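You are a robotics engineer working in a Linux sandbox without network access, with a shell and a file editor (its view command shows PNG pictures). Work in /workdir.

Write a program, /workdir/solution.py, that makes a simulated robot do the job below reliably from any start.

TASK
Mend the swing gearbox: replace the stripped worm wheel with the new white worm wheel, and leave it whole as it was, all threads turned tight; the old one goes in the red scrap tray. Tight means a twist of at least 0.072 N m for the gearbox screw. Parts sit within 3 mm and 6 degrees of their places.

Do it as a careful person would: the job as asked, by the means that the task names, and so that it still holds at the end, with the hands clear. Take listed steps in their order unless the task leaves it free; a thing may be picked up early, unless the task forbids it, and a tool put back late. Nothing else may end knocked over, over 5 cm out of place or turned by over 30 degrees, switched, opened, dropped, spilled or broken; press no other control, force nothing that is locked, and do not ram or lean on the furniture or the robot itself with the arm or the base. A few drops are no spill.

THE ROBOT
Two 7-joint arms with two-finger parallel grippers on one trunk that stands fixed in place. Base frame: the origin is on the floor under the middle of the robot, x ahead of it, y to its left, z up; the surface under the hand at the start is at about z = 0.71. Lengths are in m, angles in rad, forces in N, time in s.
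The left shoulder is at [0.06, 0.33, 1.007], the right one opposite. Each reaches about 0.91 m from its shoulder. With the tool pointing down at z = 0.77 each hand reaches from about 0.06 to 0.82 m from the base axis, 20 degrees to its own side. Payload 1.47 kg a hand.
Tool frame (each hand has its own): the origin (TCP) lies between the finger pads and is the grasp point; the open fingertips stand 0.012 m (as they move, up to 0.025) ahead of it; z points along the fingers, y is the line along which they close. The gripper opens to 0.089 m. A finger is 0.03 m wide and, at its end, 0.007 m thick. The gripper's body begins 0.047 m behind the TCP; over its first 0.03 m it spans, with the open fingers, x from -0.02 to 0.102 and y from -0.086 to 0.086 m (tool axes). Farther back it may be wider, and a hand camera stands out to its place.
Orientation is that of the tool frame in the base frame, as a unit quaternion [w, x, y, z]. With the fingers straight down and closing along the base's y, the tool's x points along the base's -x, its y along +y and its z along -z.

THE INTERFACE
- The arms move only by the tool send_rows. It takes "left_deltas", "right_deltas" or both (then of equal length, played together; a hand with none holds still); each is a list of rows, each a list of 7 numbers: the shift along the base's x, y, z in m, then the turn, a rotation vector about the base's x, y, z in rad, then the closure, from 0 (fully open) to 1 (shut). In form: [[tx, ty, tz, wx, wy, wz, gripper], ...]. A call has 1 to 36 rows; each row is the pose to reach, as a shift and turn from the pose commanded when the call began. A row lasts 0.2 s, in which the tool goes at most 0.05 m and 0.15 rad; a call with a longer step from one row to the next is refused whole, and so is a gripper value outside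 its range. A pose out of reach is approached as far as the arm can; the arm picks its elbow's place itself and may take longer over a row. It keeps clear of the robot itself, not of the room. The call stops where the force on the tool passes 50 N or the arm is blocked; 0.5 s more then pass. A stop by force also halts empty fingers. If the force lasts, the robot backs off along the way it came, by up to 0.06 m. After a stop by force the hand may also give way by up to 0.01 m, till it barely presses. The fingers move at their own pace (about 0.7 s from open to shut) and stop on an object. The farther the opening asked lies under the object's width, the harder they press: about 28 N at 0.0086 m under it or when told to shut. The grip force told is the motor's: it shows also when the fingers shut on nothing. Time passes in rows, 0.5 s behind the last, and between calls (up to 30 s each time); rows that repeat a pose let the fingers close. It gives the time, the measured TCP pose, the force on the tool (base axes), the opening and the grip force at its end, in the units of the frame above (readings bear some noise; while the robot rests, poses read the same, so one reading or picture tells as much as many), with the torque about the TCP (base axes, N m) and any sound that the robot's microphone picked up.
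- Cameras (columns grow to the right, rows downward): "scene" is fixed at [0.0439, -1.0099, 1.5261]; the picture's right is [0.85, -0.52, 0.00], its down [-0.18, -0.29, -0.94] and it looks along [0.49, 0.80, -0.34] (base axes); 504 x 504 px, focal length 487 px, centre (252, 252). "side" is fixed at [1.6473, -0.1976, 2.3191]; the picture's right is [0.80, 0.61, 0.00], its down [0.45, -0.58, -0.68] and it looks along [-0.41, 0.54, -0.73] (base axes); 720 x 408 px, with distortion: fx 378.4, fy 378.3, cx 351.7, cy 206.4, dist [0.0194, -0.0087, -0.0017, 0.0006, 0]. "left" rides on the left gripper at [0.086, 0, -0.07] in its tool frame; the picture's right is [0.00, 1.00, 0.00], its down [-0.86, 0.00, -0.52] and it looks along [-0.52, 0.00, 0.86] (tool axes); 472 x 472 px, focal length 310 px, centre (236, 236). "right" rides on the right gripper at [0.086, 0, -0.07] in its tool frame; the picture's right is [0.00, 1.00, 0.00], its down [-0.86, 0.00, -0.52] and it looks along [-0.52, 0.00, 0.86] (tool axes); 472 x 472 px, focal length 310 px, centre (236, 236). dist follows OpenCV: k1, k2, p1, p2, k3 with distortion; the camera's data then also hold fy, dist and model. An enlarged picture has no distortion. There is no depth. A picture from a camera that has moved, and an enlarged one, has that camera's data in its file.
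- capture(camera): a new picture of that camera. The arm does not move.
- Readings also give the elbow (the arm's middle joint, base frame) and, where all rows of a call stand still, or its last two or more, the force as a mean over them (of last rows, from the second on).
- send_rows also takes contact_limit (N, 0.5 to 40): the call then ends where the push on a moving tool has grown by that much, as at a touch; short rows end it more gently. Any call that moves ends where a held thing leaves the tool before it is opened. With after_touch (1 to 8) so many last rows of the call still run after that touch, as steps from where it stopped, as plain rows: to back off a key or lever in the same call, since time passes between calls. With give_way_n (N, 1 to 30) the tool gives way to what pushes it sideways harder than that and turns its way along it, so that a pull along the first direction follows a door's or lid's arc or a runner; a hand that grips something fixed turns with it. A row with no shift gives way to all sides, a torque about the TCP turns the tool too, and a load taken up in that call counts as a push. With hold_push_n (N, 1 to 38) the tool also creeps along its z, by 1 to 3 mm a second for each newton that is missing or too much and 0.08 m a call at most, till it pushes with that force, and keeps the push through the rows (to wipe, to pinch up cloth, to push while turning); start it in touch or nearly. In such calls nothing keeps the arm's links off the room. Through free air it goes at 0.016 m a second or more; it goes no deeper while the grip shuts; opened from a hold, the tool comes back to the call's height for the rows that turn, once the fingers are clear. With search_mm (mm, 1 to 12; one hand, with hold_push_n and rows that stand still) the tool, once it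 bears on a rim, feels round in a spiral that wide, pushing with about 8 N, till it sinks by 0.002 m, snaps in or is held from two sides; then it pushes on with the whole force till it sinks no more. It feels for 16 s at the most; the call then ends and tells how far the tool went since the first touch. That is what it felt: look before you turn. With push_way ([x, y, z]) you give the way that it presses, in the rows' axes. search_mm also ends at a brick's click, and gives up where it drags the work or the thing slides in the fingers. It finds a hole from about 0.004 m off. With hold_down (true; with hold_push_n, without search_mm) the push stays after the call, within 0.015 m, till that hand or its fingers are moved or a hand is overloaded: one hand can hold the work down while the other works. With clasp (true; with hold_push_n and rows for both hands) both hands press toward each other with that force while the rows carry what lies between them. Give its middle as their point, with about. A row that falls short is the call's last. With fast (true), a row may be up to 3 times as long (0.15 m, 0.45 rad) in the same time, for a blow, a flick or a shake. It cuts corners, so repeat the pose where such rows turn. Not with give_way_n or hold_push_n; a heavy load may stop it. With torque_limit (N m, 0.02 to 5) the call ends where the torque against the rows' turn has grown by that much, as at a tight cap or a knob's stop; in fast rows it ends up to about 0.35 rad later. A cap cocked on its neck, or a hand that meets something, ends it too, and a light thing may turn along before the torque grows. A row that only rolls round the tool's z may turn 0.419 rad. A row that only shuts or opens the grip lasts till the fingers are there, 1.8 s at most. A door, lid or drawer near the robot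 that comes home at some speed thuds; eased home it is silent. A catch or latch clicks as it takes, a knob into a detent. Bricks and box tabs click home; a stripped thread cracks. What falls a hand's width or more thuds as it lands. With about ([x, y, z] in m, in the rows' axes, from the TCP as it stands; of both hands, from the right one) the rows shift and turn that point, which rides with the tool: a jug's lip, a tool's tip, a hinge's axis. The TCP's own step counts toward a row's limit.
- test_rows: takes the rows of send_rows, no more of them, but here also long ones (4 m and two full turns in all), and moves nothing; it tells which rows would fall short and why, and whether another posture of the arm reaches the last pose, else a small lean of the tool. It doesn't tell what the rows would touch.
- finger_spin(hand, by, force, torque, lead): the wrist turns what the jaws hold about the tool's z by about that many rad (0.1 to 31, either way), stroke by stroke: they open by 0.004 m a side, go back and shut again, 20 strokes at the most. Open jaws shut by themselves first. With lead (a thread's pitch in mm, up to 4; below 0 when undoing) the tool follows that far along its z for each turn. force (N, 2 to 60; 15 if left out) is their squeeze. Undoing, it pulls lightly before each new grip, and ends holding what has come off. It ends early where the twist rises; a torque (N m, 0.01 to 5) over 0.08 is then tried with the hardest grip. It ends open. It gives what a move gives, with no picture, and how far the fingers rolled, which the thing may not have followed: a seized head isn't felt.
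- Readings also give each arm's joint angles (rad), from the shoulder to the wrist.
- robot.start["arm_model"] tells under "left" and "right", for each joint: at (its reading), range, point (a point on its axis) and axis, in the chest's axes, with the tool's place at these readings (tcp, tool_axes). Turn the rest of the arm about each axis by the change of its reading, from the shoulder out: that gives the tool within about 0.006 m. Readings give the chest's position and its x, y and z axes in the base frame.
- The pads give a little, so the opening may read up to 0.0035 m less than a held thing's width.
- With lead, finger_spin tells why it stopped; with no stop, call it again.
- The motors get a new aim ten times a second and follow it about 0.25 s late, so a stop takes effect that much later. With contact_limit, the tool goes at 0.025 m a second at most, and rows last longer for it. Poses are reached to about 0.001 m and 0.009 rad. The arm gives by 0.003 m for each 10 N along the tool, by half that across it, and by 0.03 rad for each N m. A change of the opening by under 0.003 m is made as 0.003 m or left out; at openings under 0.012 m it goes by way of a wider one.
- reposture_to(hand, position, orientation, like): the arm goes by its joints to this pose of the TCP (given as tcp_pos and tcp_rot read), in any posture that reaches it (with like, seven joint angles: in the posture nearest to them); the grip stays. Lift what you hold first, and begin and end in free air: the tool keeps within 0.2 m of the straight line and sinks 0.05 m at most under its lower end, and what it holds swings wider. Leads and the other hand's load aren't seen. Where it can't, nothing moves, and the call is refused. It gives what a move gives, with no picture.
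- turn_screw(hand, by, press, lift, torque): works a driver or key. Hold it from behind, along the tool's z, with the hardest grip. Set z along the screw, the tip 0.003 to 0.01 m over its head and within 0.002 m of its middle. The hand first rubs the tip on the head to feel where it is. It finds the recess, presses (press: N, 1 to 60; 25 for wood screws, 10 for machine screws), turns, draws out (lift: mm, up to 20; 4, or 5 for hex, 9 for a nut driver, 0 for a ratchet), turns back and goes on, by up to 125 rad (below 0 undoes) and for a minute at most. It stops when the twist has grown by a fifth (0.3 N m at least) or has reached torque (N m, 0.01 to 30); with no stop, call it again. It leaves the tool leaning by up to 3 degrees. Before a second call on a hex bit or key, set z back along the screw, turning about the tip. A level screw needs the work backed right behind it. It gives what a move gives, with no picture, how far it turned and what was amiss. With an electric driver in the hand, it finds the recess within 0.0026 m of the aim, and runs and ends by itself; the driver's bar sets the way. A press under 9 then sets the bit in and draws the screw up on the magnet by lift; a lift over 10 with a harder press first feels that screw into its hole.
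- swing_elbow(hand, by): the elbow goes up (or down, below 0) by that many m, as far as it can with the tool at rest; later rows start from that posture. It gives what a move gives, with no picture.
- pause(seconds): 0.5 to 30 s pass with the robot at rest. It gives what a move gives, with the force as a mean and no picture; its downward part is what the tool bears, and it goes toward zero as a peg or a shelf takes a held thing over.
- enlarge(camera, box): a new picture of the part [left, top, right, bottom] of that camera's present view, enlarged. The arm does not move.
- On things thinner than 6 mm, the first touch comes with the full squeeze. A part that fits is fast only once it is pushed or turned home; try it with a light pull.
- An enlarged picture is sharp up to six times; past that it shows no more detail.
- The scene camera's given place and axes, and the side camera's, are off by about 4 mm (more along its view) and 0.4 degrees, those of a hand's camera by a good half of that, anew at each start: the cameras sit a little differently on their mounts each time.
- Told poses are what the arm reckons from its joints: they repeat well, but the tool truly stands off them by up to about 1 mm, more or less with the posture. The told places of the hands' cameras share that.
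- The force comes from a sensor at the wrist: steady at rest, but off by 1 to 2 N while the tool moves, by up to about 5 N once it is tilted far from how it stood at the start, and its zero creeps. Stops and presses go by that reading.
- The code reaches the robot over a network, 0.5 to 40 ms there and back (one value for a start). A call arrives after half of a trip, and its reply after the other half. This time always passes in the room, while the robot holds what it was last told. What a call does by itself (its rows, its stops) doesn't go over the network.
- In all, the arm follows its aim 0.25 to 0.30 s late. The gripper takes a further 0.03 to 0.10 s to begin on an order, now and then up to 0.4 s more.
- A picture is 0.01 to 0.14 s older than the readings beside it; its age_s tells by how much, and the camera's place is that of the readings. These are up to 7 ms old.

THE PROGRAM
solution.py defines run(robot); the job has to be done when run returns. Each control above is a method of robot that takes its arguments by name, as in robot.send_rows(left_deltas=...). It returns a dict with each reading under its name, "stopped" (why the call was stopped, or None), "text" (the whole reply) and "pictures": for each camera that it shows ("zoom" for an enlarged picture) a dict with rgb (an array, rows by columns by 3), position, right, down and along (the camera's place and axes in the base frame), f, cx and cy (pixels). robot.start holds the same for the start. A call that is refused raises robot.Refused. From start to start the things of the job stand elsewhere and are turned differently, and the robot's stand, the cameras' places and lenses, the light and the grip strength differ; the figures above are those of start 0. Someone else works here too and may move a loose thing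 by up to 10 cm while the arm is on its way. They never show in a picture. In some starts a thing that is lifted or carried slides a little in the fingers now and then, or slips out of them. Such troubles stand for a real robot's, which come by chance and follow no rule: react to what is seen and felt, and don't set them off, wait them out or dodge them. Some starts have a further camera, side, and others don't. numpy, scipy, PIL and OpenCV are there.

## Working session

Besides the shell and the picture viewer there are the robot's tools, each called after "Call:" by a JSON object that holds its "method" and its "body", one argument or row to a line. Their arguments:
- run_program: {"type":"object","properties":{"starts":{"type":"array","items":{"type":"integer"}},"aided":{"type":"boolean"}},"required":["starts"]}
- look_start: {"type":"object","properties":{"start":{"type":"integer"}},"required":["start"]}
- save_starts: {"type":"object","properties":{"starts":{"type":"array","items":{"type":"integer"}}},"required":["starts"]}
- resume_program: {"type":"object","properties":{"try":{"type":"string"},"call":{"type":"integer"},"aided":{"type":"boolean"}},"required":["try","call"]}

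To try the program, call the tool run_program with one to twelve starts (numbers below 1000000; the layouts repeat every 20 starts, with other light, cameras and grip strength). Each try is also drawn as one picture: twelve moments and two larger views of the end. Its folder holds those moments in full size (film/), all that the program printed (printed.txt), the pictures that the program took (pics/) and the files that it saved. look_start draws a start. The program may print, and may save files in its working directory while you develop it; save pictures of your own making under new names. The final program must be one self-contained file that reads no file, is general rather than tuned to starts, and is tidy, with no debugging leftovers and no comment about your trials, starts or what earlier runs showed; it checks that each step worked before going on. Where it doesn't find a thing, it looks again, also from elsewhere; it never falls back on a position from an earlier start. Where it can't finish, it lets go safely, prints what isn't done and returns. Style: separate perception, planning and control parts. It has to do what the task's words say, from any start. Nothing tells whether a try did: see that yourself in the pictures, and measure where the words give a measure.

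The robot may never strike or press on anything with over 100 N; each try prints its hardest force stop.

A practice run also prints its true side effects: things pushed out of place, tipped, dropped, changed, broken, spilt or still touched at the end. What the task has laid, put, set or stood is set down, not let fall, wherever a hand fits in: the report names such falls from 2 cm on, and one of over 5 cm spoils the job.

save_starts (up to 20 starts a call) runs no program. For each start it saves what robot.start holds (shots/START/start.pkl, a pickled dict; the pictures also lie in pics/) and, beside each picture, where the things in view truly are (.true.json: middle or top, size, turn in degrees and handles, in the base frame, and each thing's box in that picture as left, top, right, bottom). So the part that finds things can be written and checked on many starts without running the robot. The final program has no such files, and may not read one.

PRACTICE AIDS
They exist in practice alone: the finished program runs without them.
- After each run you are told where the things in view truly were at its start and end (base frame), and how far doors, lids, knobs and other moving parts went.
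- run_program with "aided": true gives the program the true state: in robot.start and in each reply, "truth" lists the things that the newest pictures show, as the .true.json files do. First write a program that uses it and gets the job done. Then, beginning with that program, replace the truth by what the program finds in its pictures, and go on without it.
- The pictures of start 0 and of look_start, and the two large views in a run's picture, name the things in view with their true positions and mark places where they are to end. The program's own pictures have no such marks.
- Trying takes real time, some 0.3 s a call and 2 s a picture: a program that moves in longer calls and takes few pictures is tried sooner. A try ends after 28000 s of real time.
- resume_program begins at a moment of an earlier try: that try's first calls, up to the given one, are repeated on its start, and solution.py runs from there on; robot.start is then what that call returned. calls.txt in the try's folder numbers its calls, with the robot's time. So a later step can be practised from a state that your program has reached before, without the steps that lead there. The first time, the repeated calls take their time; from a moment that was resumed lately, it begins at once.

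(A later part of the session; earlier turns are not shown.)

View /workdir/tmp/g.png

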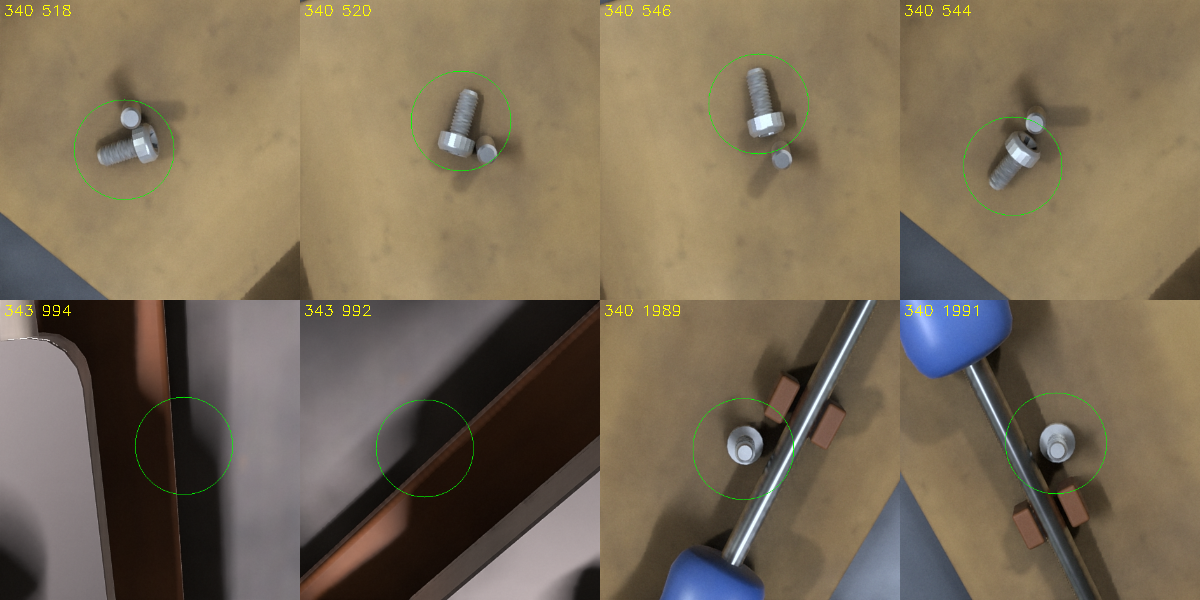

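```bash
cd /workdir && wc -l src/*.py && cat src/e_job.py
```

```text
   221 src/a_head.py
   392 src/b_sight.py
   326 src/c_plan.py
   275 src/d_control.py
  1145 src/e_job.py
   120 src/z_dev.py
  2479 total

# ---------------------------------------------------------------------------------------------
# Keeping track of the things on the bench
# ---------------------------------------------------------------------------------------------

@dataclass
class Standing:
    """A loose part: its top, the heading to grip it with, and whether its height is made sure of.

    A part that has been handled counts as fallen until it is seen to stand upright.
    """
    top: np.ndarray
    heading: float
    gauged: bool = False
    fallen: bool = True


class Scout:
    """Takes the hands' cameras round the bench and keeps what they have shown.

    A part that is not among the loose ones sits on the spindle. lifts tells for each screw in the
    gearbox how far it stands over its seat; racked names the screws that stand in the rack; a screw
    is among the loose parts only when it has gone astray. cradle is how the screwdriver lies in its
    place on the board, and driver is how it was last seen.
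    """

    def __init__(self, left, right):
        self.left, self.right = left, right
        self.gearbox = self.cradle = self.driver = self.bench = None
        self.lifts = {0: 0.0, 1: 0.0, 2: 0.0}
        self.racked = set()
        self.loose = {}
        self.spots = {}
        self.blocked = []

    def search(self, arm, name, near, recognise):
        """Look around a place from one lookout after the other till recognise(view) finds a thing."""
        for place, heading in lookouts(arm.side, near[:2]):
            arm.travel(place, heading)
            found = recognise(arm.look())
            if found is not None:
                return found
        raise Missing(f"the {name} is not to be seen")

    def search_gearbox(self, near):
        def recognise(view):
            for top, _ in find_part(view, KNOB, at(near, KNOB.seat + KNOB.height), 0.3, count=4):
                close = self.right.look(at(top, HEAD_TOP), 0.075)
                top, score = find_part(close, KNOB, top, 0.008)[0]
                if score > 0.6 and find_pattern(close, SCREW_LAYOUT, self.marks(), top[:2], 0.006).count >= 2:
                    return top[:2]
            return None

        centre = self.search(self.right, "gearbox", near, recognise)
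        for side in (1.2, 0.5, -0.5, -1.2):
            seen = self.sight_gearbox(centre, None, 0.012, azimuth("right", centre) + side)[1]
            if seen.count == 3:
                return seen
        raise Missing("the gearbox's three screws are not to be seen")

    def search_part(self, arm, part, near):
        def recognise(view):
            seen = [find_part(arm.look(top, 0.04), part, top, 0.008)[0]
                    for top, _ in find_part(view, part, near, 0.22, count=3)
                    if all(length(top[:2] - other[:2]) > 0.02 for other in self.others(part))]
            top, score = max(seen, key=lambda sighting: sighting[1], default=(None, 0))
            return top if score > 0.8 else None

        return self.search(arm, part.name, near, recognise)

    def search_fallen(self, arm, part, near):
        """Search the bench for a part that may lie any way, passing over the things that are known."""
        blocks = fixtures(self.gearbox, self.cradle, self.driver)
        known = [*self.lookalikes(part), *map(self.driver.point, np.arange(0.01, 0.2, 0.01))]

        def is_new(view, place):
            apart = min(length(view.ground(view.pixel(top), place[2]) - place[:2]) for top in known)
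            return apart > 0.01 and is_on_bench(self.cradle, place[:2]) and room_at(place + 0.02 * UP, blocks) > -0.003

        def recognise(view):
            places = [place for place in find_oddments(view, part, near, 0.28, count=30) if is_new(view, place)]
            leads = [self.make_out([arm.look(place, 0.035)], part, place, 0.6) for place in places[:8]]
            leads = sorted(filter(None, leads), key=lambda lead: -lead.score)[:3]
            return next(filter(None, (self.examine(arm, part, lead.middle) for lead in leads)), None)

        return self.search(arm, part.name, near, recognise)

    def examine(self, arm, part, near):
        """Look from close by how a part lies around a place; None if it is not there.

        Only the right camera is calibrated well enough for its views from two sides to be joined.
        """
        near, views = at(near, TABLE + part.shape.width / 2), []
        for heading in azimuth(arm.side, near) + np.array([-1.0, 1.2] if arm is self.right else [-1.0]):
            arm.travel(inspection_place(arm.side, near[:2], heading, near[2] + 0.03), heading, gap=0)
            views.append(arm.look(near, 0.04))
        return self.make_out(views, part, near, 0.7 if part is SCREW else 0.9)

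    def make_out(self, views, part, near, least):
        """How a part lies around a place; None if it fits with less than a score, or where something else is."""
        blocks = fixtures(self.gearbox, self.cradle, self.driver)
        lying = find_lying(views, part, near, 0.016, floors_around(near[:2], blocks))
        apart = min(length((top - lying.middle)[:2]) for top in self.lookalikes(part))
        is_free = apart > 0.007 and room_at(lying.middle + 0.01 * UP, blocks) > 0
        return lying if lying.score > least and is_free else None

    def lookalikes(self, part):
        """The places of the small things that could be taken for a fallen part."""
        rack = laid_out(RACK_LAYOUT, rack_place(self.cradle), self.cradle.direction)
        return [*self.others(part), *(at(rack[screw], RACK_TOP) for screw in self.racked),
                *(at(self.gearbox.holes[screw], HEAD_TOP) for screw in self.lifts)]

    def obstacles(self, part):
        """What the hand has to keep clear of while it gets at a part."""
        loose = [Block(standing.top[:2], 0, (PLATE_EDGE if other is COVER else 0.014,) * 2, standing.top[2])
                 for other, standing in self.loose.items() if other is not part]
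        return fixtures(self.gearbox, self.cradle, self.driver) + loose

    def others(self, part):
        """The tops of the loose parts but one."""
        return [standing.top for other, standing in self.loose.items() if other is not part]

    def lose(self, part, near):
        """Note that a part lies somewhere around a place."""
        self.loose[part] = Standing(at(near, TABLE + part.height), np.pi)

    def sight_driver(self, near):
        """Look for the driver from high above a place, to either side of it; None if it is not there."""
        heading, views = azimuth("right", near), []
        for aside in (-0.06, 0.06):
            place = within_reach("right", near[:2] + aside * unit(heading + np.pi / 2), TABLE + 0.29)
            self.right.travel(place, heading)
            views.append(self.right.look())
        return find_driver(views, near)

    def search_driver(self, near):
        def recognise(view):
            leads = find_handles(view, near, 0.3)
            return next(filter(None, (self.sight_driver(lead.point(0.05)) for lead in leads)), None)

        return self.search(self.right, "screwdriver", near, recognise)

    def search_tray(self, near):
        return self.search(self.left, "tray", near, lambda view: find_tray(view, near, 0.3))

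    def survey(self):
        """Find what the job needs, calibrate the right camera, and choose where to put parts down."""
        arm = self.right
        self.gearbox = self.search_gearbox(WORK_AREAS["right"])
        heading = square_heading(self.gearbox, azimuth("right", self.gearbox.centre) + np.pi / 2)
        arm.level += arm.feel_top(at(self.gearbox.centre, KNOB.seat + KNOB.height), heading)
        arm.stay(1)
        arm.sync()
        if not arm.camera.calibrate([self.inspect(heading), self.inspect(heading - np.pi)]):
            raise Unfinished("two views of the gearbox do not agree")

        self.driver = self.cradle = self.search_driver(WORK_AREAS["right"]).cradled()
        on_board = at(board_spot(self.cradle), BOARD_TOP + NEW_WHEEL.height)
        self.loose[NEW_WHEEL] = Standing(self.search_part(arm, NEW_WHEEL, on_board), np.pi, fallen=False)

        front = np.array([self.cradle.butt[0] - 0.1, self.gearbox.centre[1]])
        place = within_reach("right", front - [0.04, 0], LOOKOUT)
        arm.travel(place, nearest_heading("right", place, np.pi), gap=0)
        grid = Grid(front, 0.3, 0.003)
        self.bench = grid, clutter(arm.look(), grid)

        self.inspect()
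        for part in (OLD_WHEEL, COVER, COLLAR, KNOB, NEW_WHEEL):
            self.choose_spot(part)

    def choose_spot(self, part):
        """Choose where on the bench a part is put down; the left hand has to reach the stripped wheel."""
        def room(thing):
            return 0.055 if thing is COVER else 0.02

        taken = [(spot, room(other)) for other, spot in self.spots.items() if other is not part]
        taken += [(spot, 0.04) for spot in (*self.blocked, turning_place(self.cradle))]
        sides = ("left", "right") if part is OLD_WHEEL else ("right",)
        self.spots[part] = free_spot(*self.bench, self.gearbox, self.cradle, taken, room(part), sides)

    def marks(self):
        """What there is to see at each of the gearbox's three screw holes, and at what height."""
        hole = (THREADED_HOLE, HOUSING_TOP) if COVER in self.loose else (COVERED_HOLE, PLATE_TOP)
        return [(SCREW.rims, HEAD_TOP + self.lifts[screw]) if screw in self.lifts else hole for screw in range(3)]

    def sight(self, layout, marks, near, within, axis, heading):
        """Look straight down on a place for a pattern; returns view and pattern."""
        arm = self.right
        arm.travel(inspection_place("right", near[:2], heading, near[2]), heading)
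        view = arm.look(near, within + 0.05)
        return view, find_pattern(view, layout, marks, near[:2], within, axis)

    def sight_gearbox(self, near, axis, within, heading):
        return self.sight(SCREW_LAYOUT, self.marks(), at(near, PLATE_TOP), within, axis, heading)

    def inspect(self, heading=None):
        """Take the gearbox's place anew, looking round for it if it is gone; returns view and pattern."""
        known = self.gearbox
        heading = work_heading(known) if heading is None else heading
        view, seen = self.sight_gearbox(known.centre, known.axis, 0.012, heading)
        for guess in surroundings(known.centre, 0.08) if seen.count < 2 else ():
            seen = self.sight_gearbox(guess, known.axis, 0.05, heading)[1]
            if seen.count == 3:
                view, seen = self.sight_gearbox(seen.centre, seen.axis, 0.012, heading)
                break
        if seen.count < 2:
            raise Unfinished("the gearbox is not to be seen")
        self.gearbox = seen
        return view, seen

    def inspect_rack(self):
        """The screw rack as it is now, and the heading to work at it with."""
        marks = [(SCREW.rims, BOARD_TOP + SCREW.height) if screw in self.racked else (PLAIN_HOLE, RACK_TOP)
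                 for screw in range(3)]
        near, axis = at(rack_place(self.cradle), RACK_TOP), self.cradle.direction
        for aside, within in ((0, 0.014), (1, 0.014), (-1, 0.014), (0, 0.06)):
            heading = nearest_heading("right", near, axis + aside)
            seen = self.sight(RACK_LAYOUT, marks, near, within, axis, heading)[1]
            if seen.count == 3 or aside and seen.count == 2:
                return seen, heading
        raise Missing("the screw rack is not to be seen")

    def inspect_cover(self):
        """The loose cover's pose, by its three screw holes."""
        plate = self.loose[COVER].top + (PLATE - COVER.height) * UP
        for aside in (0, 1.2, -1.2):
            heading = nearest_heading("right", plate, self.loose[COVER].heading + aside)
            seen = self.sight(SCREW_LAYOUT, [(PLAIN_HOLE, plate[2])] * 3, plate, 0.005, None, heading)[1]
            if seen.count == 3:
                return seen
        raise Missing("the cover's screw holes are not to be seen")

    def hover(self, arm, part, top, aside=0.0):
        """Look at a part from above its top or from beside that; returns view, top and score."""
        heading = nearest_heading(arm.side, top, self.loose[part].heading)
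        across = unit(heading + np.pi / 2)
        place = at(top[:2] - aside * across * np.sign(across @ unit(azimuth(arm.side, top))), top[2] + HOVER)
        arm.travel(place, heading, CRUISE if length(top[:2] - arm.aim[:2]) > 0.07 else 0, part.open_gap)
        view = arm.look(top, 0.035)
        return (view, *find_part(view, part, top, 0.018)[0])

    def locate(self, arm, part):
        """Take the place of a loose part anew, and leave the hand hovering over it."""
        known = self.loose[part]
        for _ in range(5):
            view, top, score = self.hover(arm, part, known.top)
            if score > 0.8 and known.gauged and length(top - known.top) < 0.009:
                known.top = top
                return known
            if score > 0.8:
                side_view, side_top, score = self.hover(arm, part, top, aside=0.06)
                top = crossing([(view, top), (side_view, side_top)])
            known.gauged = score > 0.8 and -0.005 < top[2] - part.height - TABLE < 0.03
            known.top = top if known.gauged else self.search_part(arm, part, known.top)
        raise Missing(f"the {part.name} is not to be seen from close by")

    def locate_fallen(self, arm, part):
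        """How a part lies; it is searched for if it is not where it was."""
        known = self.loose[part]
        lying = self.examine(arm, part, known.top) or self.search_fallen(arm, part, known.top)
        known.top = lying.middle + (part.height - part.shape.extent(0)) * UP
        return lying

    def locate_driver(self):
        """How the driver lies; it is searched for if it is not where it was."""
        self.driver = self.sight_driver(self.driver.point(0.05)) or self.search_driver(self.cradle.butt)
        return self.driver


# ---------------------------------------------------------------------------------------------
# Handling the parts
# ---------------------------------------------------------------------------------------------

SNAP_WAY = 0.0015
WITHDRAWAL = 0.035
ROUNDS = 7


class Gleaner:
    """Picks up a part that has fallen, whichever way it lies, and turns it over bit by bit.

    middle is where the middle of the part last seized is in the tool's axes.
    """

    def __init__(self, scout):
        self.scout, self.right = scout, scout.right
        self.carried = self.middle = None
        self.misses = 0

    def next_pinch(self, arm, part, lying):
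        """The best grip on a part, or the next best for each time that the fingers have missed."""
        choices = pinches(arm.side, part, lying, self.scout.obstacles(part))
< truncated lines 301-806 >
...ad + 0.006 * UP, heading)
            if length((self.tip_place - head)[:2]) < 0.0008:
                break

    def loosen(self, screw):
        self.aim_at(screw)
        self.right.turn_screw(by=-4, press=PRESS, lift=4)
        self.bring_tip(self.tip_place + 0.02 * UP, self.right.heading)

    def tighten(self, screw):
        """Drive a screw home and turn on till the wrist feels it tight; tells whether it did."""
        arm, tight = self.right, False
        self.aim_at(screw)
        if "twist" in arm.turn_screw(by=60, press=PRESS, lift=4, torque=0.12):
            slack = arm.twist
            arm.stay(5, hold_push_n=PRESS)
            while arm.roll < 2.85 and arm.twist - slack < TIGHT_TWIST:
                arm.move(heading=arm.heading - 0.1, dwell=1, steady=True)
            tight = arm.twist - slack >= TIGHT_TWIST and self.tip_place[2] < HEAD_TOP
            self.scout.lifts[screw] = 0.0
            arm.move(heading=arm.heading + 0.05, steady=True)
        self.bring_tip(self.tip_place + 0.02 * UP, arm.heading)
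        return tight


class Screws:
    """The cover's three screws: the fingers spin and carry them, the driver makes them tight."""

    def __init__(self, scout, fitter, driver):
        self.scout, self.right, self.driver = scout, scout.right, driver
        self.fitter, self.gleaner = fitter, fitter.gleaner
        self.carried = None
        self.slack = [0, 1, 2]

    def sight(self, screw):
        """The gearbox as it is now, with a screw seen in its hole."""
        gearbox = self.scout.inspect()[1]
        if not gearbox.visible[screw]:
            self.lose(screw, gearbox.holes[screw])
            raise Missing("a screw is not in its hole")
        return gearbox

    def close_in(self, screw):
        """Bring the open fingers down around a screw's head till they touch the cover; returns their place."""
        arm, gearbox = self.right, self.sight(screw)
        xy = gearbox.holes[screw]
        arm.travel(at(xy, HEAD_TOP + FINGERTIP + 0.014), screw_heading(gearbox, screw),
                   SPINDLE_TOP + FINGERTIP + 0.015, SCREW.open_gap)
        arm.touch(at(xy, PLATE_TOP + FINGERTIP - 0.003), 3)
        if abs(arm.place[2] - FINGERTIP - PLATE_TOP) > 0.0025:
            raise Unfinished("the fingers do not get down around a screw's head")
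        return at(xy, arm.place[2])

    def stroke(self, low, way):
        """Turn a screw by one stroke of the wrist, up (way 1) or down (-1); tells whether the fingers hold it."""
        arm, gap = self.right, SCREW.open_gap
        first, last = (azimuth("right", low) + end * way * HALF_STROKE for end in (-1, 1))
        start, end = (low, low + STROKE_RISE * UP)[::way]
        try:
            arm.follow([arm.pose(gap=gap), arm.pose(start, first, gap=gap),
                        arm.pose(start, first, gap=0), arm.pose(end, last, gap=0)], steady=True)
        except Unfinished:
            arm.grip(gap)
            return False
        return arm.laden

    def spin(self, screw, way, strokes):
        """Turn a screw in its thread by some strokes, and feel how high it then stands."""
        arm, lifts = self.right, self.scout.lifts
        plate = self.close_in(screw)
        arm.move(plate + 0.0006 * UP, steady=True)
        for _ in range(strokes):
            if not self.stroke(plate + 0.0006 * UP, way):
                break
        arm.grip(SCREW.open_gap)
        arm.rise(HEAD_TOP + FINGERTIP + 0.014)
        arm.grip(0)
        arm.touch(plate + lifts[screw] * (way > 0) * UP, 2)
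        lifts[screw] = float(np.clip(arm.place[2] - plate[2] - 0.003, 0, THREAD))
        arm.rest()

    def undo(self, screw):
        """Turn a screw up to the last turns of its thread; the driver starts one that the fingers cannot."""
        lifts = self.scout.lifts
        for tries in range(6):
            before = lifts[screw]
            if before > THREAD / 2:
                return
            self.spin(screw, 1, int((THREAD - 0.0012 - before) / STROKE_RISE))
            if tries >= 2 and lifts[screw] < before + 0.0005:
                self.driver.fetch()
                self.driver.loosen(screw)
                self.driver.put_down()
        raise Unfinished("a screw does not come loose")

    def draw_out(self, screw):
        """Turn an undone screw on, with a light pull after each stroke, till it comes away in the fingers."""
        arm = self.right
        low = self.close_in(screw) + (HEAD + THREAD - SCREW.depth) * UP
        self.lose(screw, low)
        arm.move(low, steady=True)
        for _ in range(9):
            if not self.stroke(low, 1):
                break
            if arm.draw_up(0.004, 2.5, 0.0007):
                del self.scout.loose[SCREW]
                self.carried, arm.hang = screw, SCREW.hang
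                return
        arm.grip(SCREW.open_gap)
        raise Unfinished("a screw does not come out of its hole")

    def pluck(self, screw):
        """Take a screw out of the rack by its head."""
        arm = self.right
        rack, heading = self.scout.inspect_rack()
        top = at(rack.places[screw], BOARD_TOP + SCREW.height)
        arm.travel(top + (FINGERTIP + 0.03) * UP, heading, gap=SCREW.open_gap)
        self.lose(screw, top)
        self.fitter.grasp(arm, SCREW, top, heading)
        del self.scout.loose[SCREW]
        self.carried = screw
        arm.rise(arm.aim[2] + 0.012, step=0.004)

    def lose(self, screw, near):
        """Note that it is no longer sure where a screw is."""
        self.scout.lifts.pop(screw, None)
        self.scout.racked.discard(screw)
        self.scout.lose(SCREW, near)
        self.carried = None

    def is_in_hole(self, screw):
        """Look whether a screw stands in its hole of the gearbox or of the rack, and note where."""
        scout = self.scout
        scout.lifts[screw] = THREAD
        if scout.inspect()[1].scores[screw] > 0.7:
            return True
        del scout.lifts[screw]
        scout.racked.add(screw)
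        if scout.inspect_rack()[0].scores[screw] > 0.7:
            return True
        scout.racked.remove(screw)
        return False

    def shake_out(self):
        """Open the right hand just over the bench, for a screw can lodge between the fingers' links; tells where."""
        arm, xy = self.right, turning_place(self.scout.cradle)
        arm.travel(at(xy, TABLE + FINGERTIP + 0.012), azimuth("right", xy))
        arm.follow([arm.pose(gap=gap) for gap in np.linspace(arm.gap, FULL_GAP, 20)])
        arm.rise(CRUISE)
        return xy

    def seize_fallen(self):
        """Get the fallen screw into the right hand in such a way that leaning stands it up; returns its tilt."""
        near = self.scout.loose[SCREW].top[:2]
        if not self.scout.examine(self.right, SCREW, near):
            self.scout.lose(SCREW, (near + self.shake_out()) / 2)
        for _ in range(ROUNDS):
            lying = self.scout.locate_fallen(self.right, SCREW)
            pinch = self.gleaner.seize(self.right, SCREW, lying)
            if pinch.righting and lying.tilt < np.pi / 2:
                return lying.tilt
            self.gleaner.turn_over(lying, pinch)
        raise Unfinished("a fallen screw cannot be turned over")

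    def retrieve(self, screw):
        """If a screw has gone astray, find it; one that has fallen is stood in its hole of the gearbox."""
        scout, gleaner = self.scout, self.gleaner
        if SCREW not in scout.loose:
            return
        if not self.is_in_hole(screw):
            tilt, hole = self.seize_fallen(), scout.gearbox.holes[screw]
            heading = gleaner.lean_heading(at(hole, PLATE_TOP + 0.008), tilt)
            beside = hole + 0.006 * unit(bearing(scout.gearbox.centre - hole))
            gleaner.lean_over(at(beside, PLATE_TOP + SCREW.shape.extent(0) + 0.008), heading, tilt)
            self.touch_tip()
            self.feel_in(hole - beside, 0.004)
            scout.lose(SCREW, hole)
            gleaner.withdraw()
            if not self.is_in_hole(screw):
                raise Unfinished("a screw does not stay in its hole")
        del scout.loose[SCREW]

    def touch_tip(self):
        """Touch the held screw's tip down beside a hole, which gauges its length."""
        arm = self.right
        felt = arm.holds(SCREW.width) and arm.touch(arm.aim - 0.022 * UP, 2, slow=0.022)
        if not arm.holds(SCREW.width):
            raise Slipped("a screw has slipped from the hand")
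        if not felt:
            raise Unfinished("a screw's tip is not to be felt")

    def feel_in(self, shift, depth):
        """From where its tip has touched, shift the held screw over a hole and feel it in."""
        arm = self.right
        beside, rim = arm.aim, arm.place[2]
        arm.follow([arm.pose(at(beside, rim + 0.003)), *[arm.pose(at(beside[:2] + shift, rim + 0.003))] * 2])
        if not arm.feel_down(rim - depth, 2, 0.0012, rings=4):
            arm.rise(CRUISE)
            raise Unfinished("a screw does not go into its hole")

    def insert(self, hole, depth, beside, heading):
        """Stand the carried screw in a hole; beside is a direction in which the hole's rim is wide."""
        arm, offset = self.right, 0.008 * unit(beside)
        arm.travel(hole + at(offset, arm.hang + 0.015), heading)
        self.touch_tip()
        top = at(arm.place, hole[2] + SCREW.height)
        seen, score = find_part(arm.look(top, 0.02), HELD_SCREW, top, 0.012, by_colour=False)[0]
        if score > 0.6 and length(seen - top) > 0.002:
            offset = offset + (seen - top)[:2]
        self.feel_in(-offset, depth)
        arm.grip(SCREW.open_gap)
        self.carried = None
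        arm.rise(CRUISE)

    def park(self):
        """Stand the carried screw, if there is one, in the rack."""
        screw = self.carried
        if screw is not None and self.right.holds(SCREW.width):
            rack, heading = self.scout.inspect_rack()
            inward = rack.axis + np.pi * (screw == 2)
            self.insert(at(rack.holes[screw], RACK_TOP), RACK_TOP - BOARD_TOP, inward, heading)
            self.scout.racked.add(screw)
        elif screw is not None:
            self.lose(screw, self.right.place)

    def take_out(self, screw):
        scout = self.scout
        self.retrieve(screw)
        if screw in scout.lifts:
            self.undo(screw)
            self.draw_out(screw)
        self.park()

    def put_in(self, screw):
        """Stand a screw in its hole of the gearbox, unless it is there."""
        scout = self.scout
        self.retrieve(screw)
        if screw in scout.racked:
            self.pluck(screw)
        if self.carried is not None:
            gearbox = scout.inspect()[1]
            hole = gearbox.holes[screw]
            self.insert(at(hole, PLATE_TOP), PLATE_TOP - SCREW.seat, bearing(gearbox.centre - hole),
                        screw_heading(gearbox, screw))
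            scout.lifts[screw] = THREAD

    def run_down(self, screw):
        """Spin a screw most of the way home."""
        lifts = self.scout.lifts
        self.put_in(screw)
        for _ in range(3):
            self.spin(screw, -1, int(lifts[screw] / STROKE_RISE) - 1)
            if lifts[screw] < THREAD / 2:
                self.sight(screw)
                return
        raise Unfinished("a screw does not take its thread")

    def tighten(self):
        if self.slack:
            self.scout.inspect()
            self.driver.fetch()
        while self.slack:
            if not any(self.driver.tighten(self.slack[0]) for _ in range(2)):
                raise Unfinished("a screw could not be turned tight")
            del self.slack[0]
        self.driver.put_down()


# ---------------------------------------------------------------------------------------------
# The job
# ---------------------------------------------------------------------------------------------

ATTEMPTS = 10


class Job:
    """The steps of the repair in their order; each can be begun again after the hands let go."""

    def __init__(self, robot):
        self.troubles = (Unfinished, robot.Refused)
        self.left, self.right = Arm(robot, "left"), Arm(robot, "right")
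        self.scout = Scout(self.left, self.right)
        self.gleaner = Gleaner(self.scout)
        self.fitter = Fitter(self.scout, self.gleaner)
        self.driver = Screwdriver(self.scout)
        self.screws = Screws(self.scout, self.fitter, self.driver)

    def steps(self):
        fitter, screws = self.fitter, self.screws
        return [
            ("find the gearbox, the new wheel and the screwdriver", self.survey),
            ("stand the new wheel ready on the bench", partial(fitter.remove, NEW_WHEEL)),
            ("pull off the knob", partial(fitter.remove, KNOB)),
            *((f"take out screw {screw + 1}", partial(screws.take_out, screw)) for screw in range(3)),
            ("lift off the cover", partial(fitter.remove, COVER)),
            ("take out the collar", partial(fitter.remove, COLLAR)),
            ("take out the stripped wheel and put it in the tray", partial(fitter.scrap, OLD_WHEEL)),
            ("put in the new wheel", partial(fitter.mount, NEW_WHEEL)),
            ("put in the collar", partial(fitter.mount, COLLAR)),
            ("put on the cover", fitter.mount_cover),
            *((f"put in screw {screw + 1}", partial(screws.put_in, screw)) for screw in range(3)),
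            *((f"run down screw {screw + 1}", partial(screws.run_down, screw)) for screw in range(3)),
            ("turn the screws tight", screws.tighten),
            ("press on the knob", fitter.mount_knob),
            ("see that the screwdriver is back in its cradle", self.driver.tidy),
        ]

    def survey(self):
        self.left.rest()
        self.right.rest()
        self.scout.survey()

    def tried(self, action):
        """Do an action; tells whether it worked, and prints why if it did not."""
        try:
            action()
        except self.troubles as trouble:
            print(f"Trouble: {trouble}.")
            return False
        return True

    def let_go(self):
        """Put down whatever the hands hold, and bring them clear of the work."""
        for arm in (self.left, self.right):
            arm.stay(3)
        for action in (self.gleaner.park, self.fitter.park, self.screws.park, self.driver.put_down,
                       self.left.rest, self.right.rest):
            any(self.tried(action) for _ in range(2))

    def attempt(self, step):
        for _ in range(ATTEMPTS):
            if self.tried(step):
                return True
            self.let_go()
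        return False

    def run(self, steps):
        for done, (_, step) in enumerate(steps):
            if not self.attempt(step):
                print("Not done: " + "; ".join(name for name, _ in steps[done:]) + ".")
                return
        self.tried(self.right.rest)
        print("The gearbox is mended.")


def run(robot):
    job = Job(robot)
    job.run(job.steps())
```

```bash
cd /workdir && sed -n 296,560p src/e_job.py
```

```text
    def seize(self, arm, part, lying):
        """Grip a fallen part and lift it; returns the grip."""
        pinch = self.next_pinch(arm, part, lying)
        arm.travel(pinch.place + 0.02 * UP, pinch.heading, gap=pinch.gap)
        if arm.touch(pinch.place, 2, slow=0.02):
            arm.move(arm.aim + 0.001 * UP, steady=True)
        if arm.place[2] < pinch.place[2] + 0.004:
            arm.grip(0)
        if not arm.holds(pinch.width, play=0.0025 if pinch.righting else 0.7 * pinch.width):
            arm.grip(pinch.gap)
            raise Missing(f"the fingers do not get at the fallen {part.name}")
        self.carried, self.misses = (arm, part), 0
        self.middle = (lying.middle - arm.place) @ arm.axes * [1, 0, 1]
        arm.rise(arm.aim[2] + 0.03, step=0.01)
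        return pinch

    def lean_heading(self, point, angle):
        """A heading at which the right hand can lean over a point with the seized part, and draw back from it."""
        arm, blocks = self.right, self.scout.obstacles(self.carried[1])
        height, left_behind = passing_height(arm.aim, point, blocks), self.middle + WITHDRAWAL * UP
        arm.raise_elbow()
        for heading in leaning_headings(point, self.middle, angle, arm.opening, blocks):
            route = [arm.pose(at(arm.aim, height), (arm.heading + heading) / 2), arm.pose(at(point, height), heading)]
            route += [arm.pose(*leaning(point + rise * UP, held, heading, lean)) for rise, held, lean in (
                (0.04, self.middle, 0), (0.04, self.middle, angle), (0, self.middle, angle),
                (0, left_behind, angle), (0.06, left_behind, angle))]
            if arm.can_follow(route):
                return heading
        raise Unfinished("there is no room to turn a fallen part over")

    def lean_over(self, point, heading, angle):
        """Bring the seized part's middle to a point, keeping it low, and raise the fingers by an angle."""
        arm, part = self.carried
        height = passing_height(arm.aim, point, self.scout.obstacles(part))
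        arm.travel(leaning(point + 0.02 * UP, self.middle, heading, 0)[0], heading, height)
        arm.move(*leaning(point + 0.02 * UP, self.middle, heading, angle))
        arm.move(arm.aim - 0.02 * UP, dwell=2)
        arm.unloaded = arm.force

    def withdraw(self):
        """Open the fingers, draw them back along themselves, and bring the hand to its rest."""
        arm = self.carried[0]
        self.carried = None
        arm.grip(arm.opening + 0.009)
        arm.move(arm.aim - WITHDRAWAL * arm.axes[:, 2], step=0.01)
        arm.rest()

    def lay(self, xy, heading, angle=0.0):
        """Lower the seized part till it is borne, and let go of it."""
        arm, part = self.carried
        self.lean_over(at(xy, TABLE + 0.04), nearest_heading(arm.side, xy, heading), angle)
        if not arm.touch(arm.aim - 0.042 * UP, 2, slow=np.inf):
            raise Unfinished(f"the {part.name} is not borne where it was to lie")
        self.scout.lose(part, xy)
        self.withdraw()

    def turn_over(self, lying, pinch):
        """Lay the seized part down nearer to upright, or else so that the next grip can turn it."""
        xy, angle = turning_place(self.scout.cradle), min(lying.tilt, MOST_LEAN) * pinch.righting
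        self.lay(xy, self.lean_heading(at(xy, TABLE + 0.01), angle) + pinch.twist, angle)

    def stand_up(self, part):
        """Get a fallen part to stand upright in the open."""
        scout = self.scout
        for _ in range(ROUNDS):
            lying = scout.locate_fallen(self.right, part)
            if lying.tilt == 0 and is_in_the_open(lying.middle[:2], scout.gearbox, scout.cradle):
                standing = scout.loose[part]
                standing.heading, standing.fallen = self.next_pinch(self.right, part, lying).heading, False
                return
            self.turn_over(lying, self.seize(self.right, part, lying))
        raise Unfinished(f"the {part.name} does not stand up")

    def park(self):
        """Lay the seized part, if there is one, on the bench."""
        if self.carried:
            (arm, part), scout = self.carried, self.scout
            if length(arm.lean) > 0.3:
                arm.rest()
            if arm.laden:
                self.lay(scout.spots[OLD_WHEEL if part is SCREW else part], work_heading(scout.gearbox))
            else:
                scout.lose(part, arm.place)
                self.carried = None


class Fitter:
    """Takes parts off the spindle, stands them on the bench, and puts them on the spindle.

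    fits tells for each part the hand's heading, from the gearbox's axis, with which it goes on.
    """

    def __init__(self, scout, gleaner):
        self.scout, self.left, self.right, self.gleaner = scout, scout.left, scout.right, gleaner
        self.fits = {}
        self.carried = None

    def grasp(self, arm, part, top, heading):
        """From above a part, go down around it and grip it."""
        grasp = top + (FINGERTIP - part.depth) * UP
        arm.move(top + (FINGERTIP + 0.012) * UP, heading, np.zeros(3), part.open_gap)
        if arm.touch(grasp, 4) and arm.place[2] > grasp[2] + 0.003:
            raise Unfinished(f"the fingers met something beside the {part.name}")
        arm.grip(0)
        if not arm.holds(part.width):
            arm.grip(part.open_gap)
            raise Missing(f"the fingers did not find the {part.name}")
        arm.hang = arm.place[2] - top[2] + part.height

    def grasp_on_spindle(self, part, heading):
        arm, gearbox = self.right, self.scout.gearbox
        top = at(gearbox.centre, part.seat + part.height)
        arm.travel(at(top, SPINDLE_TOP + FINGERTIP + 0.035), heading, gap=part.open_gap)
        self.grasp(arm, part, top, heading)
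        self.fits[part] = arm.measured()[1] - gearbox.axis

    def check_hold(self, part):
        """Make sure that a part is in the right hand and has not slid in it."""
        arm = self.right
        top = arm.place + (FINGERTIP - part.depth) * arm.axes[:, 2]
        seen, score = find_part(arm.look(top, 0.025), part, top, 0.008, by_colour=False)[0]
        if not arm.holds(part.width):
            raise Slipped(f"the {part.name} is not in the hand")
        if score > 0.7 and length(seen - top) > 0.0025:
            raise Unfinished(f"the {part.name} has slid in the fingers")

    def pull_knob(self):
        """Pull the knob loose with the right hand while the left one holds the gearbox down."""
        left, right = self.left, self.right
        for hold in hold_downs(self.scout.gearbox):
            route = [left.pose(hold.backed_off(*distances), hold.heading, hold.lean, 0)
                     for distances in ((0.1, 0.17), (0.03, 0.03), (0, 0.01))]
            halfway = left.pose((left.aim + route[0][0]) / 2, (left.heading + hold.heading) / 2, hold.lean / 2, 0)
            if left.can_follow([halfway, *route, left.pose(hold.backed_off(0, -0.008), hold.heading, hold.lean)]):
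                break
        else:
            raise Unfinished("the left hand cannot get to the gearbox to hold it down")
        self.grasp_on_spindle(KNOB, nearest_heading("right", hold.press, hold.side + np.pi))
        try:
            left.follow(route)
            if not left.touch(hold.backed_off(0, -0.01), 5):
                raise Unfinished("the left hand does not bear on the gearbox")
            left.stay(7, hold_push_n=24, push_way=[0, 0, -1], hold_down=True)
            seated = right.aim
            if not right.draw_up(0.005, 36, 0.002):
                right.move(seated)
                raise Unfinished("the knob does not come off")
        except Unfinished:
            right.grip(KNOB.open_gap)
            raise
        finally:
            left.follow(route[::-1])
            left.rest()

    def lift_off(self, part):
        """Draw the part in the right hand up off the spindle; one that is held back is left on it."""
        arm, start = self.right, self.right.aim
        if arm.touch(start + 0.012 * UP, 15) or arm.pull > 2.5:
            arm.move(start, step=0.002)
            arm.grip(part.open_gap)
            raise Unfinished(f"the {part.name} does not come off")
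        arm.rise(part.clear, step=0.012)
        if not arm.holds(part.width):
            raise Slipped(f"the {part.name} has slipped from the hand")
        self.scout.lose(part, arm.aim)
        self.carried = arm, part

    def take_off(self, part):
        self.scout.inspect()
        if part is KNOB:
            self.pull_knob()
        else:
            self.grasp_on_spindle(part, work_heading(self.scout.gearbox))
        self.lift_off(part)

    def pick_up(self, arm, part):
        if self.scout.loose[part].fallen and part.shape:
            self.gleaner.stand_up(part)
        self.scout.loose[part].fallen = True
        standing = self.scout.locate(arm, part)
        if part is COVER:
            cover = self.scout.inspect_cover()
            standing.heading = cover_heading(self.scout.gearbox, cover)
            self.fits[part] = standing.heading - cover.axis
            self.scout.locate(arm, part)
        self.grasp(arm, part, standing.top, nearest_heading(arm.side, standing.top, standing.heading))
        if part in self.fits:
            self.fits[part] += wrap(arm.measured()[1] - standing.heading)
        self.carried, self.gleaner.misses = (arm, part), 0
        arm.rise(arm.aim[2] + 0.025, step=0.01)

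    def fetch(self, arm, part):
        """Get a part into the hand; if it is not where it was thought, it is next sought elsewhere."""
        scout = self.scout
        if self.carried == (arm, part):
            return
        if part in scout.loose:
            self.pick_up(arm, part)
            return
        try:
            self.take_off(part)
        except Missing:
            scout.lose(part, scout.gearbox.centre)
            raise

    def set_down(self, xy, floor):
        """Stand the carried part on the bench or in the tray, and see that it stands there."""
        arm, part = self.carried
        z = floor + part.hang
        arm.travel(at(xy, z + 0.045), nearest_heading(arm.side, xy, arm.heading), part.clear)
        if arm.touch(at(xy, z - 0.005), 3) and arm.place[2] > z + 0.012:
            self.scout.blocked.append(xy)
            self.scout.choose_spot(part)
            raise Unfinished(f"something is in the way of the {part.name}")
        standing = self.scout.loose[part] = Standing(at(xy, floor + part.height), arm.measured()[1])
        arm.grip(part.open_gap)
        self.carried = None
        arm.rise(standing.top[2] + HOVER)
        top, score = find_part(arm.look(standing.top, 0.035), part, standing.top, 0.014)[0]
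        if score < 0.8:
            raise Unfinished(f"the {part.name} does not stand where it was put")
        standing.top, standing.gauged, standing.fallen = top, True, False

    def park(self):
        """Stand the carried part on its spot of the bench; one that slipped over the spindle is sought there."""
        if not self.carried:
            return
        (arm, part), scout = self.carried, self.scout
        if arm.holds(part.width):
            self.set_down(scout.spots[part], TABLE)
            return
        self.carried = None
        if length(arm.place[:2] - scout.gearbox.centre) < 0.005:
            del scout.loose[part]
        else:
            scout.lose(part, arm.place)

    def square_cover(self):
        """Turn the cover, held just over the housing, till its edge is in line with the screw holes."""
        arm = self.right
        facing = square_heading(self.scout.gearbox, arm.heading)
        for _ in range(3):
            foot = arm.place - COVER.hang * UP
            seen = find_edge(arm.look(foot + at(PLATE_EDGE * unit(facing), 0), 0.03), foot, PLATE_EDGE, facing)
            if seen is None or abs(facing - seen) < 0.004:
                return
            arm.move(heading=arm.heading + facing - seen, dwell=2, steady=True)

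    def put_on(self, part):
        """Bring the carried part to its seat on the spindle; the hand still holds it afterwards."""
        arm, scout = self.right, self.scout
        gearbox = scout.inspect()[1]
        heading = arm.heading
        if part in self.fits:
            heading = nearest_heading("right", gearbox.centre, gearbox.axis + self.fits[part])
        arm.move(at(gearbox.centre, part.clear), heading)
        self.check_hold(part)
        arm.move(at(gearbox.centre, SPINDLE_TOP + 0.004 + part.hang), dwell=1)
        del scout.loose[part]
        self.carried = None
        seat = part.seat + arm.hang
        if part is COVER and arm.feel_down(seat + 0.008, 4, 0.002, borne=False):
            self.square_cover()
            arm.bear(at(-unit(gearbox.axis), 0), 1.5)
        if not arm.feel_down(seat + SNAP_WAY * (part is KNOB), 4, 0.0012 if part is COVER else 0.0025):
```

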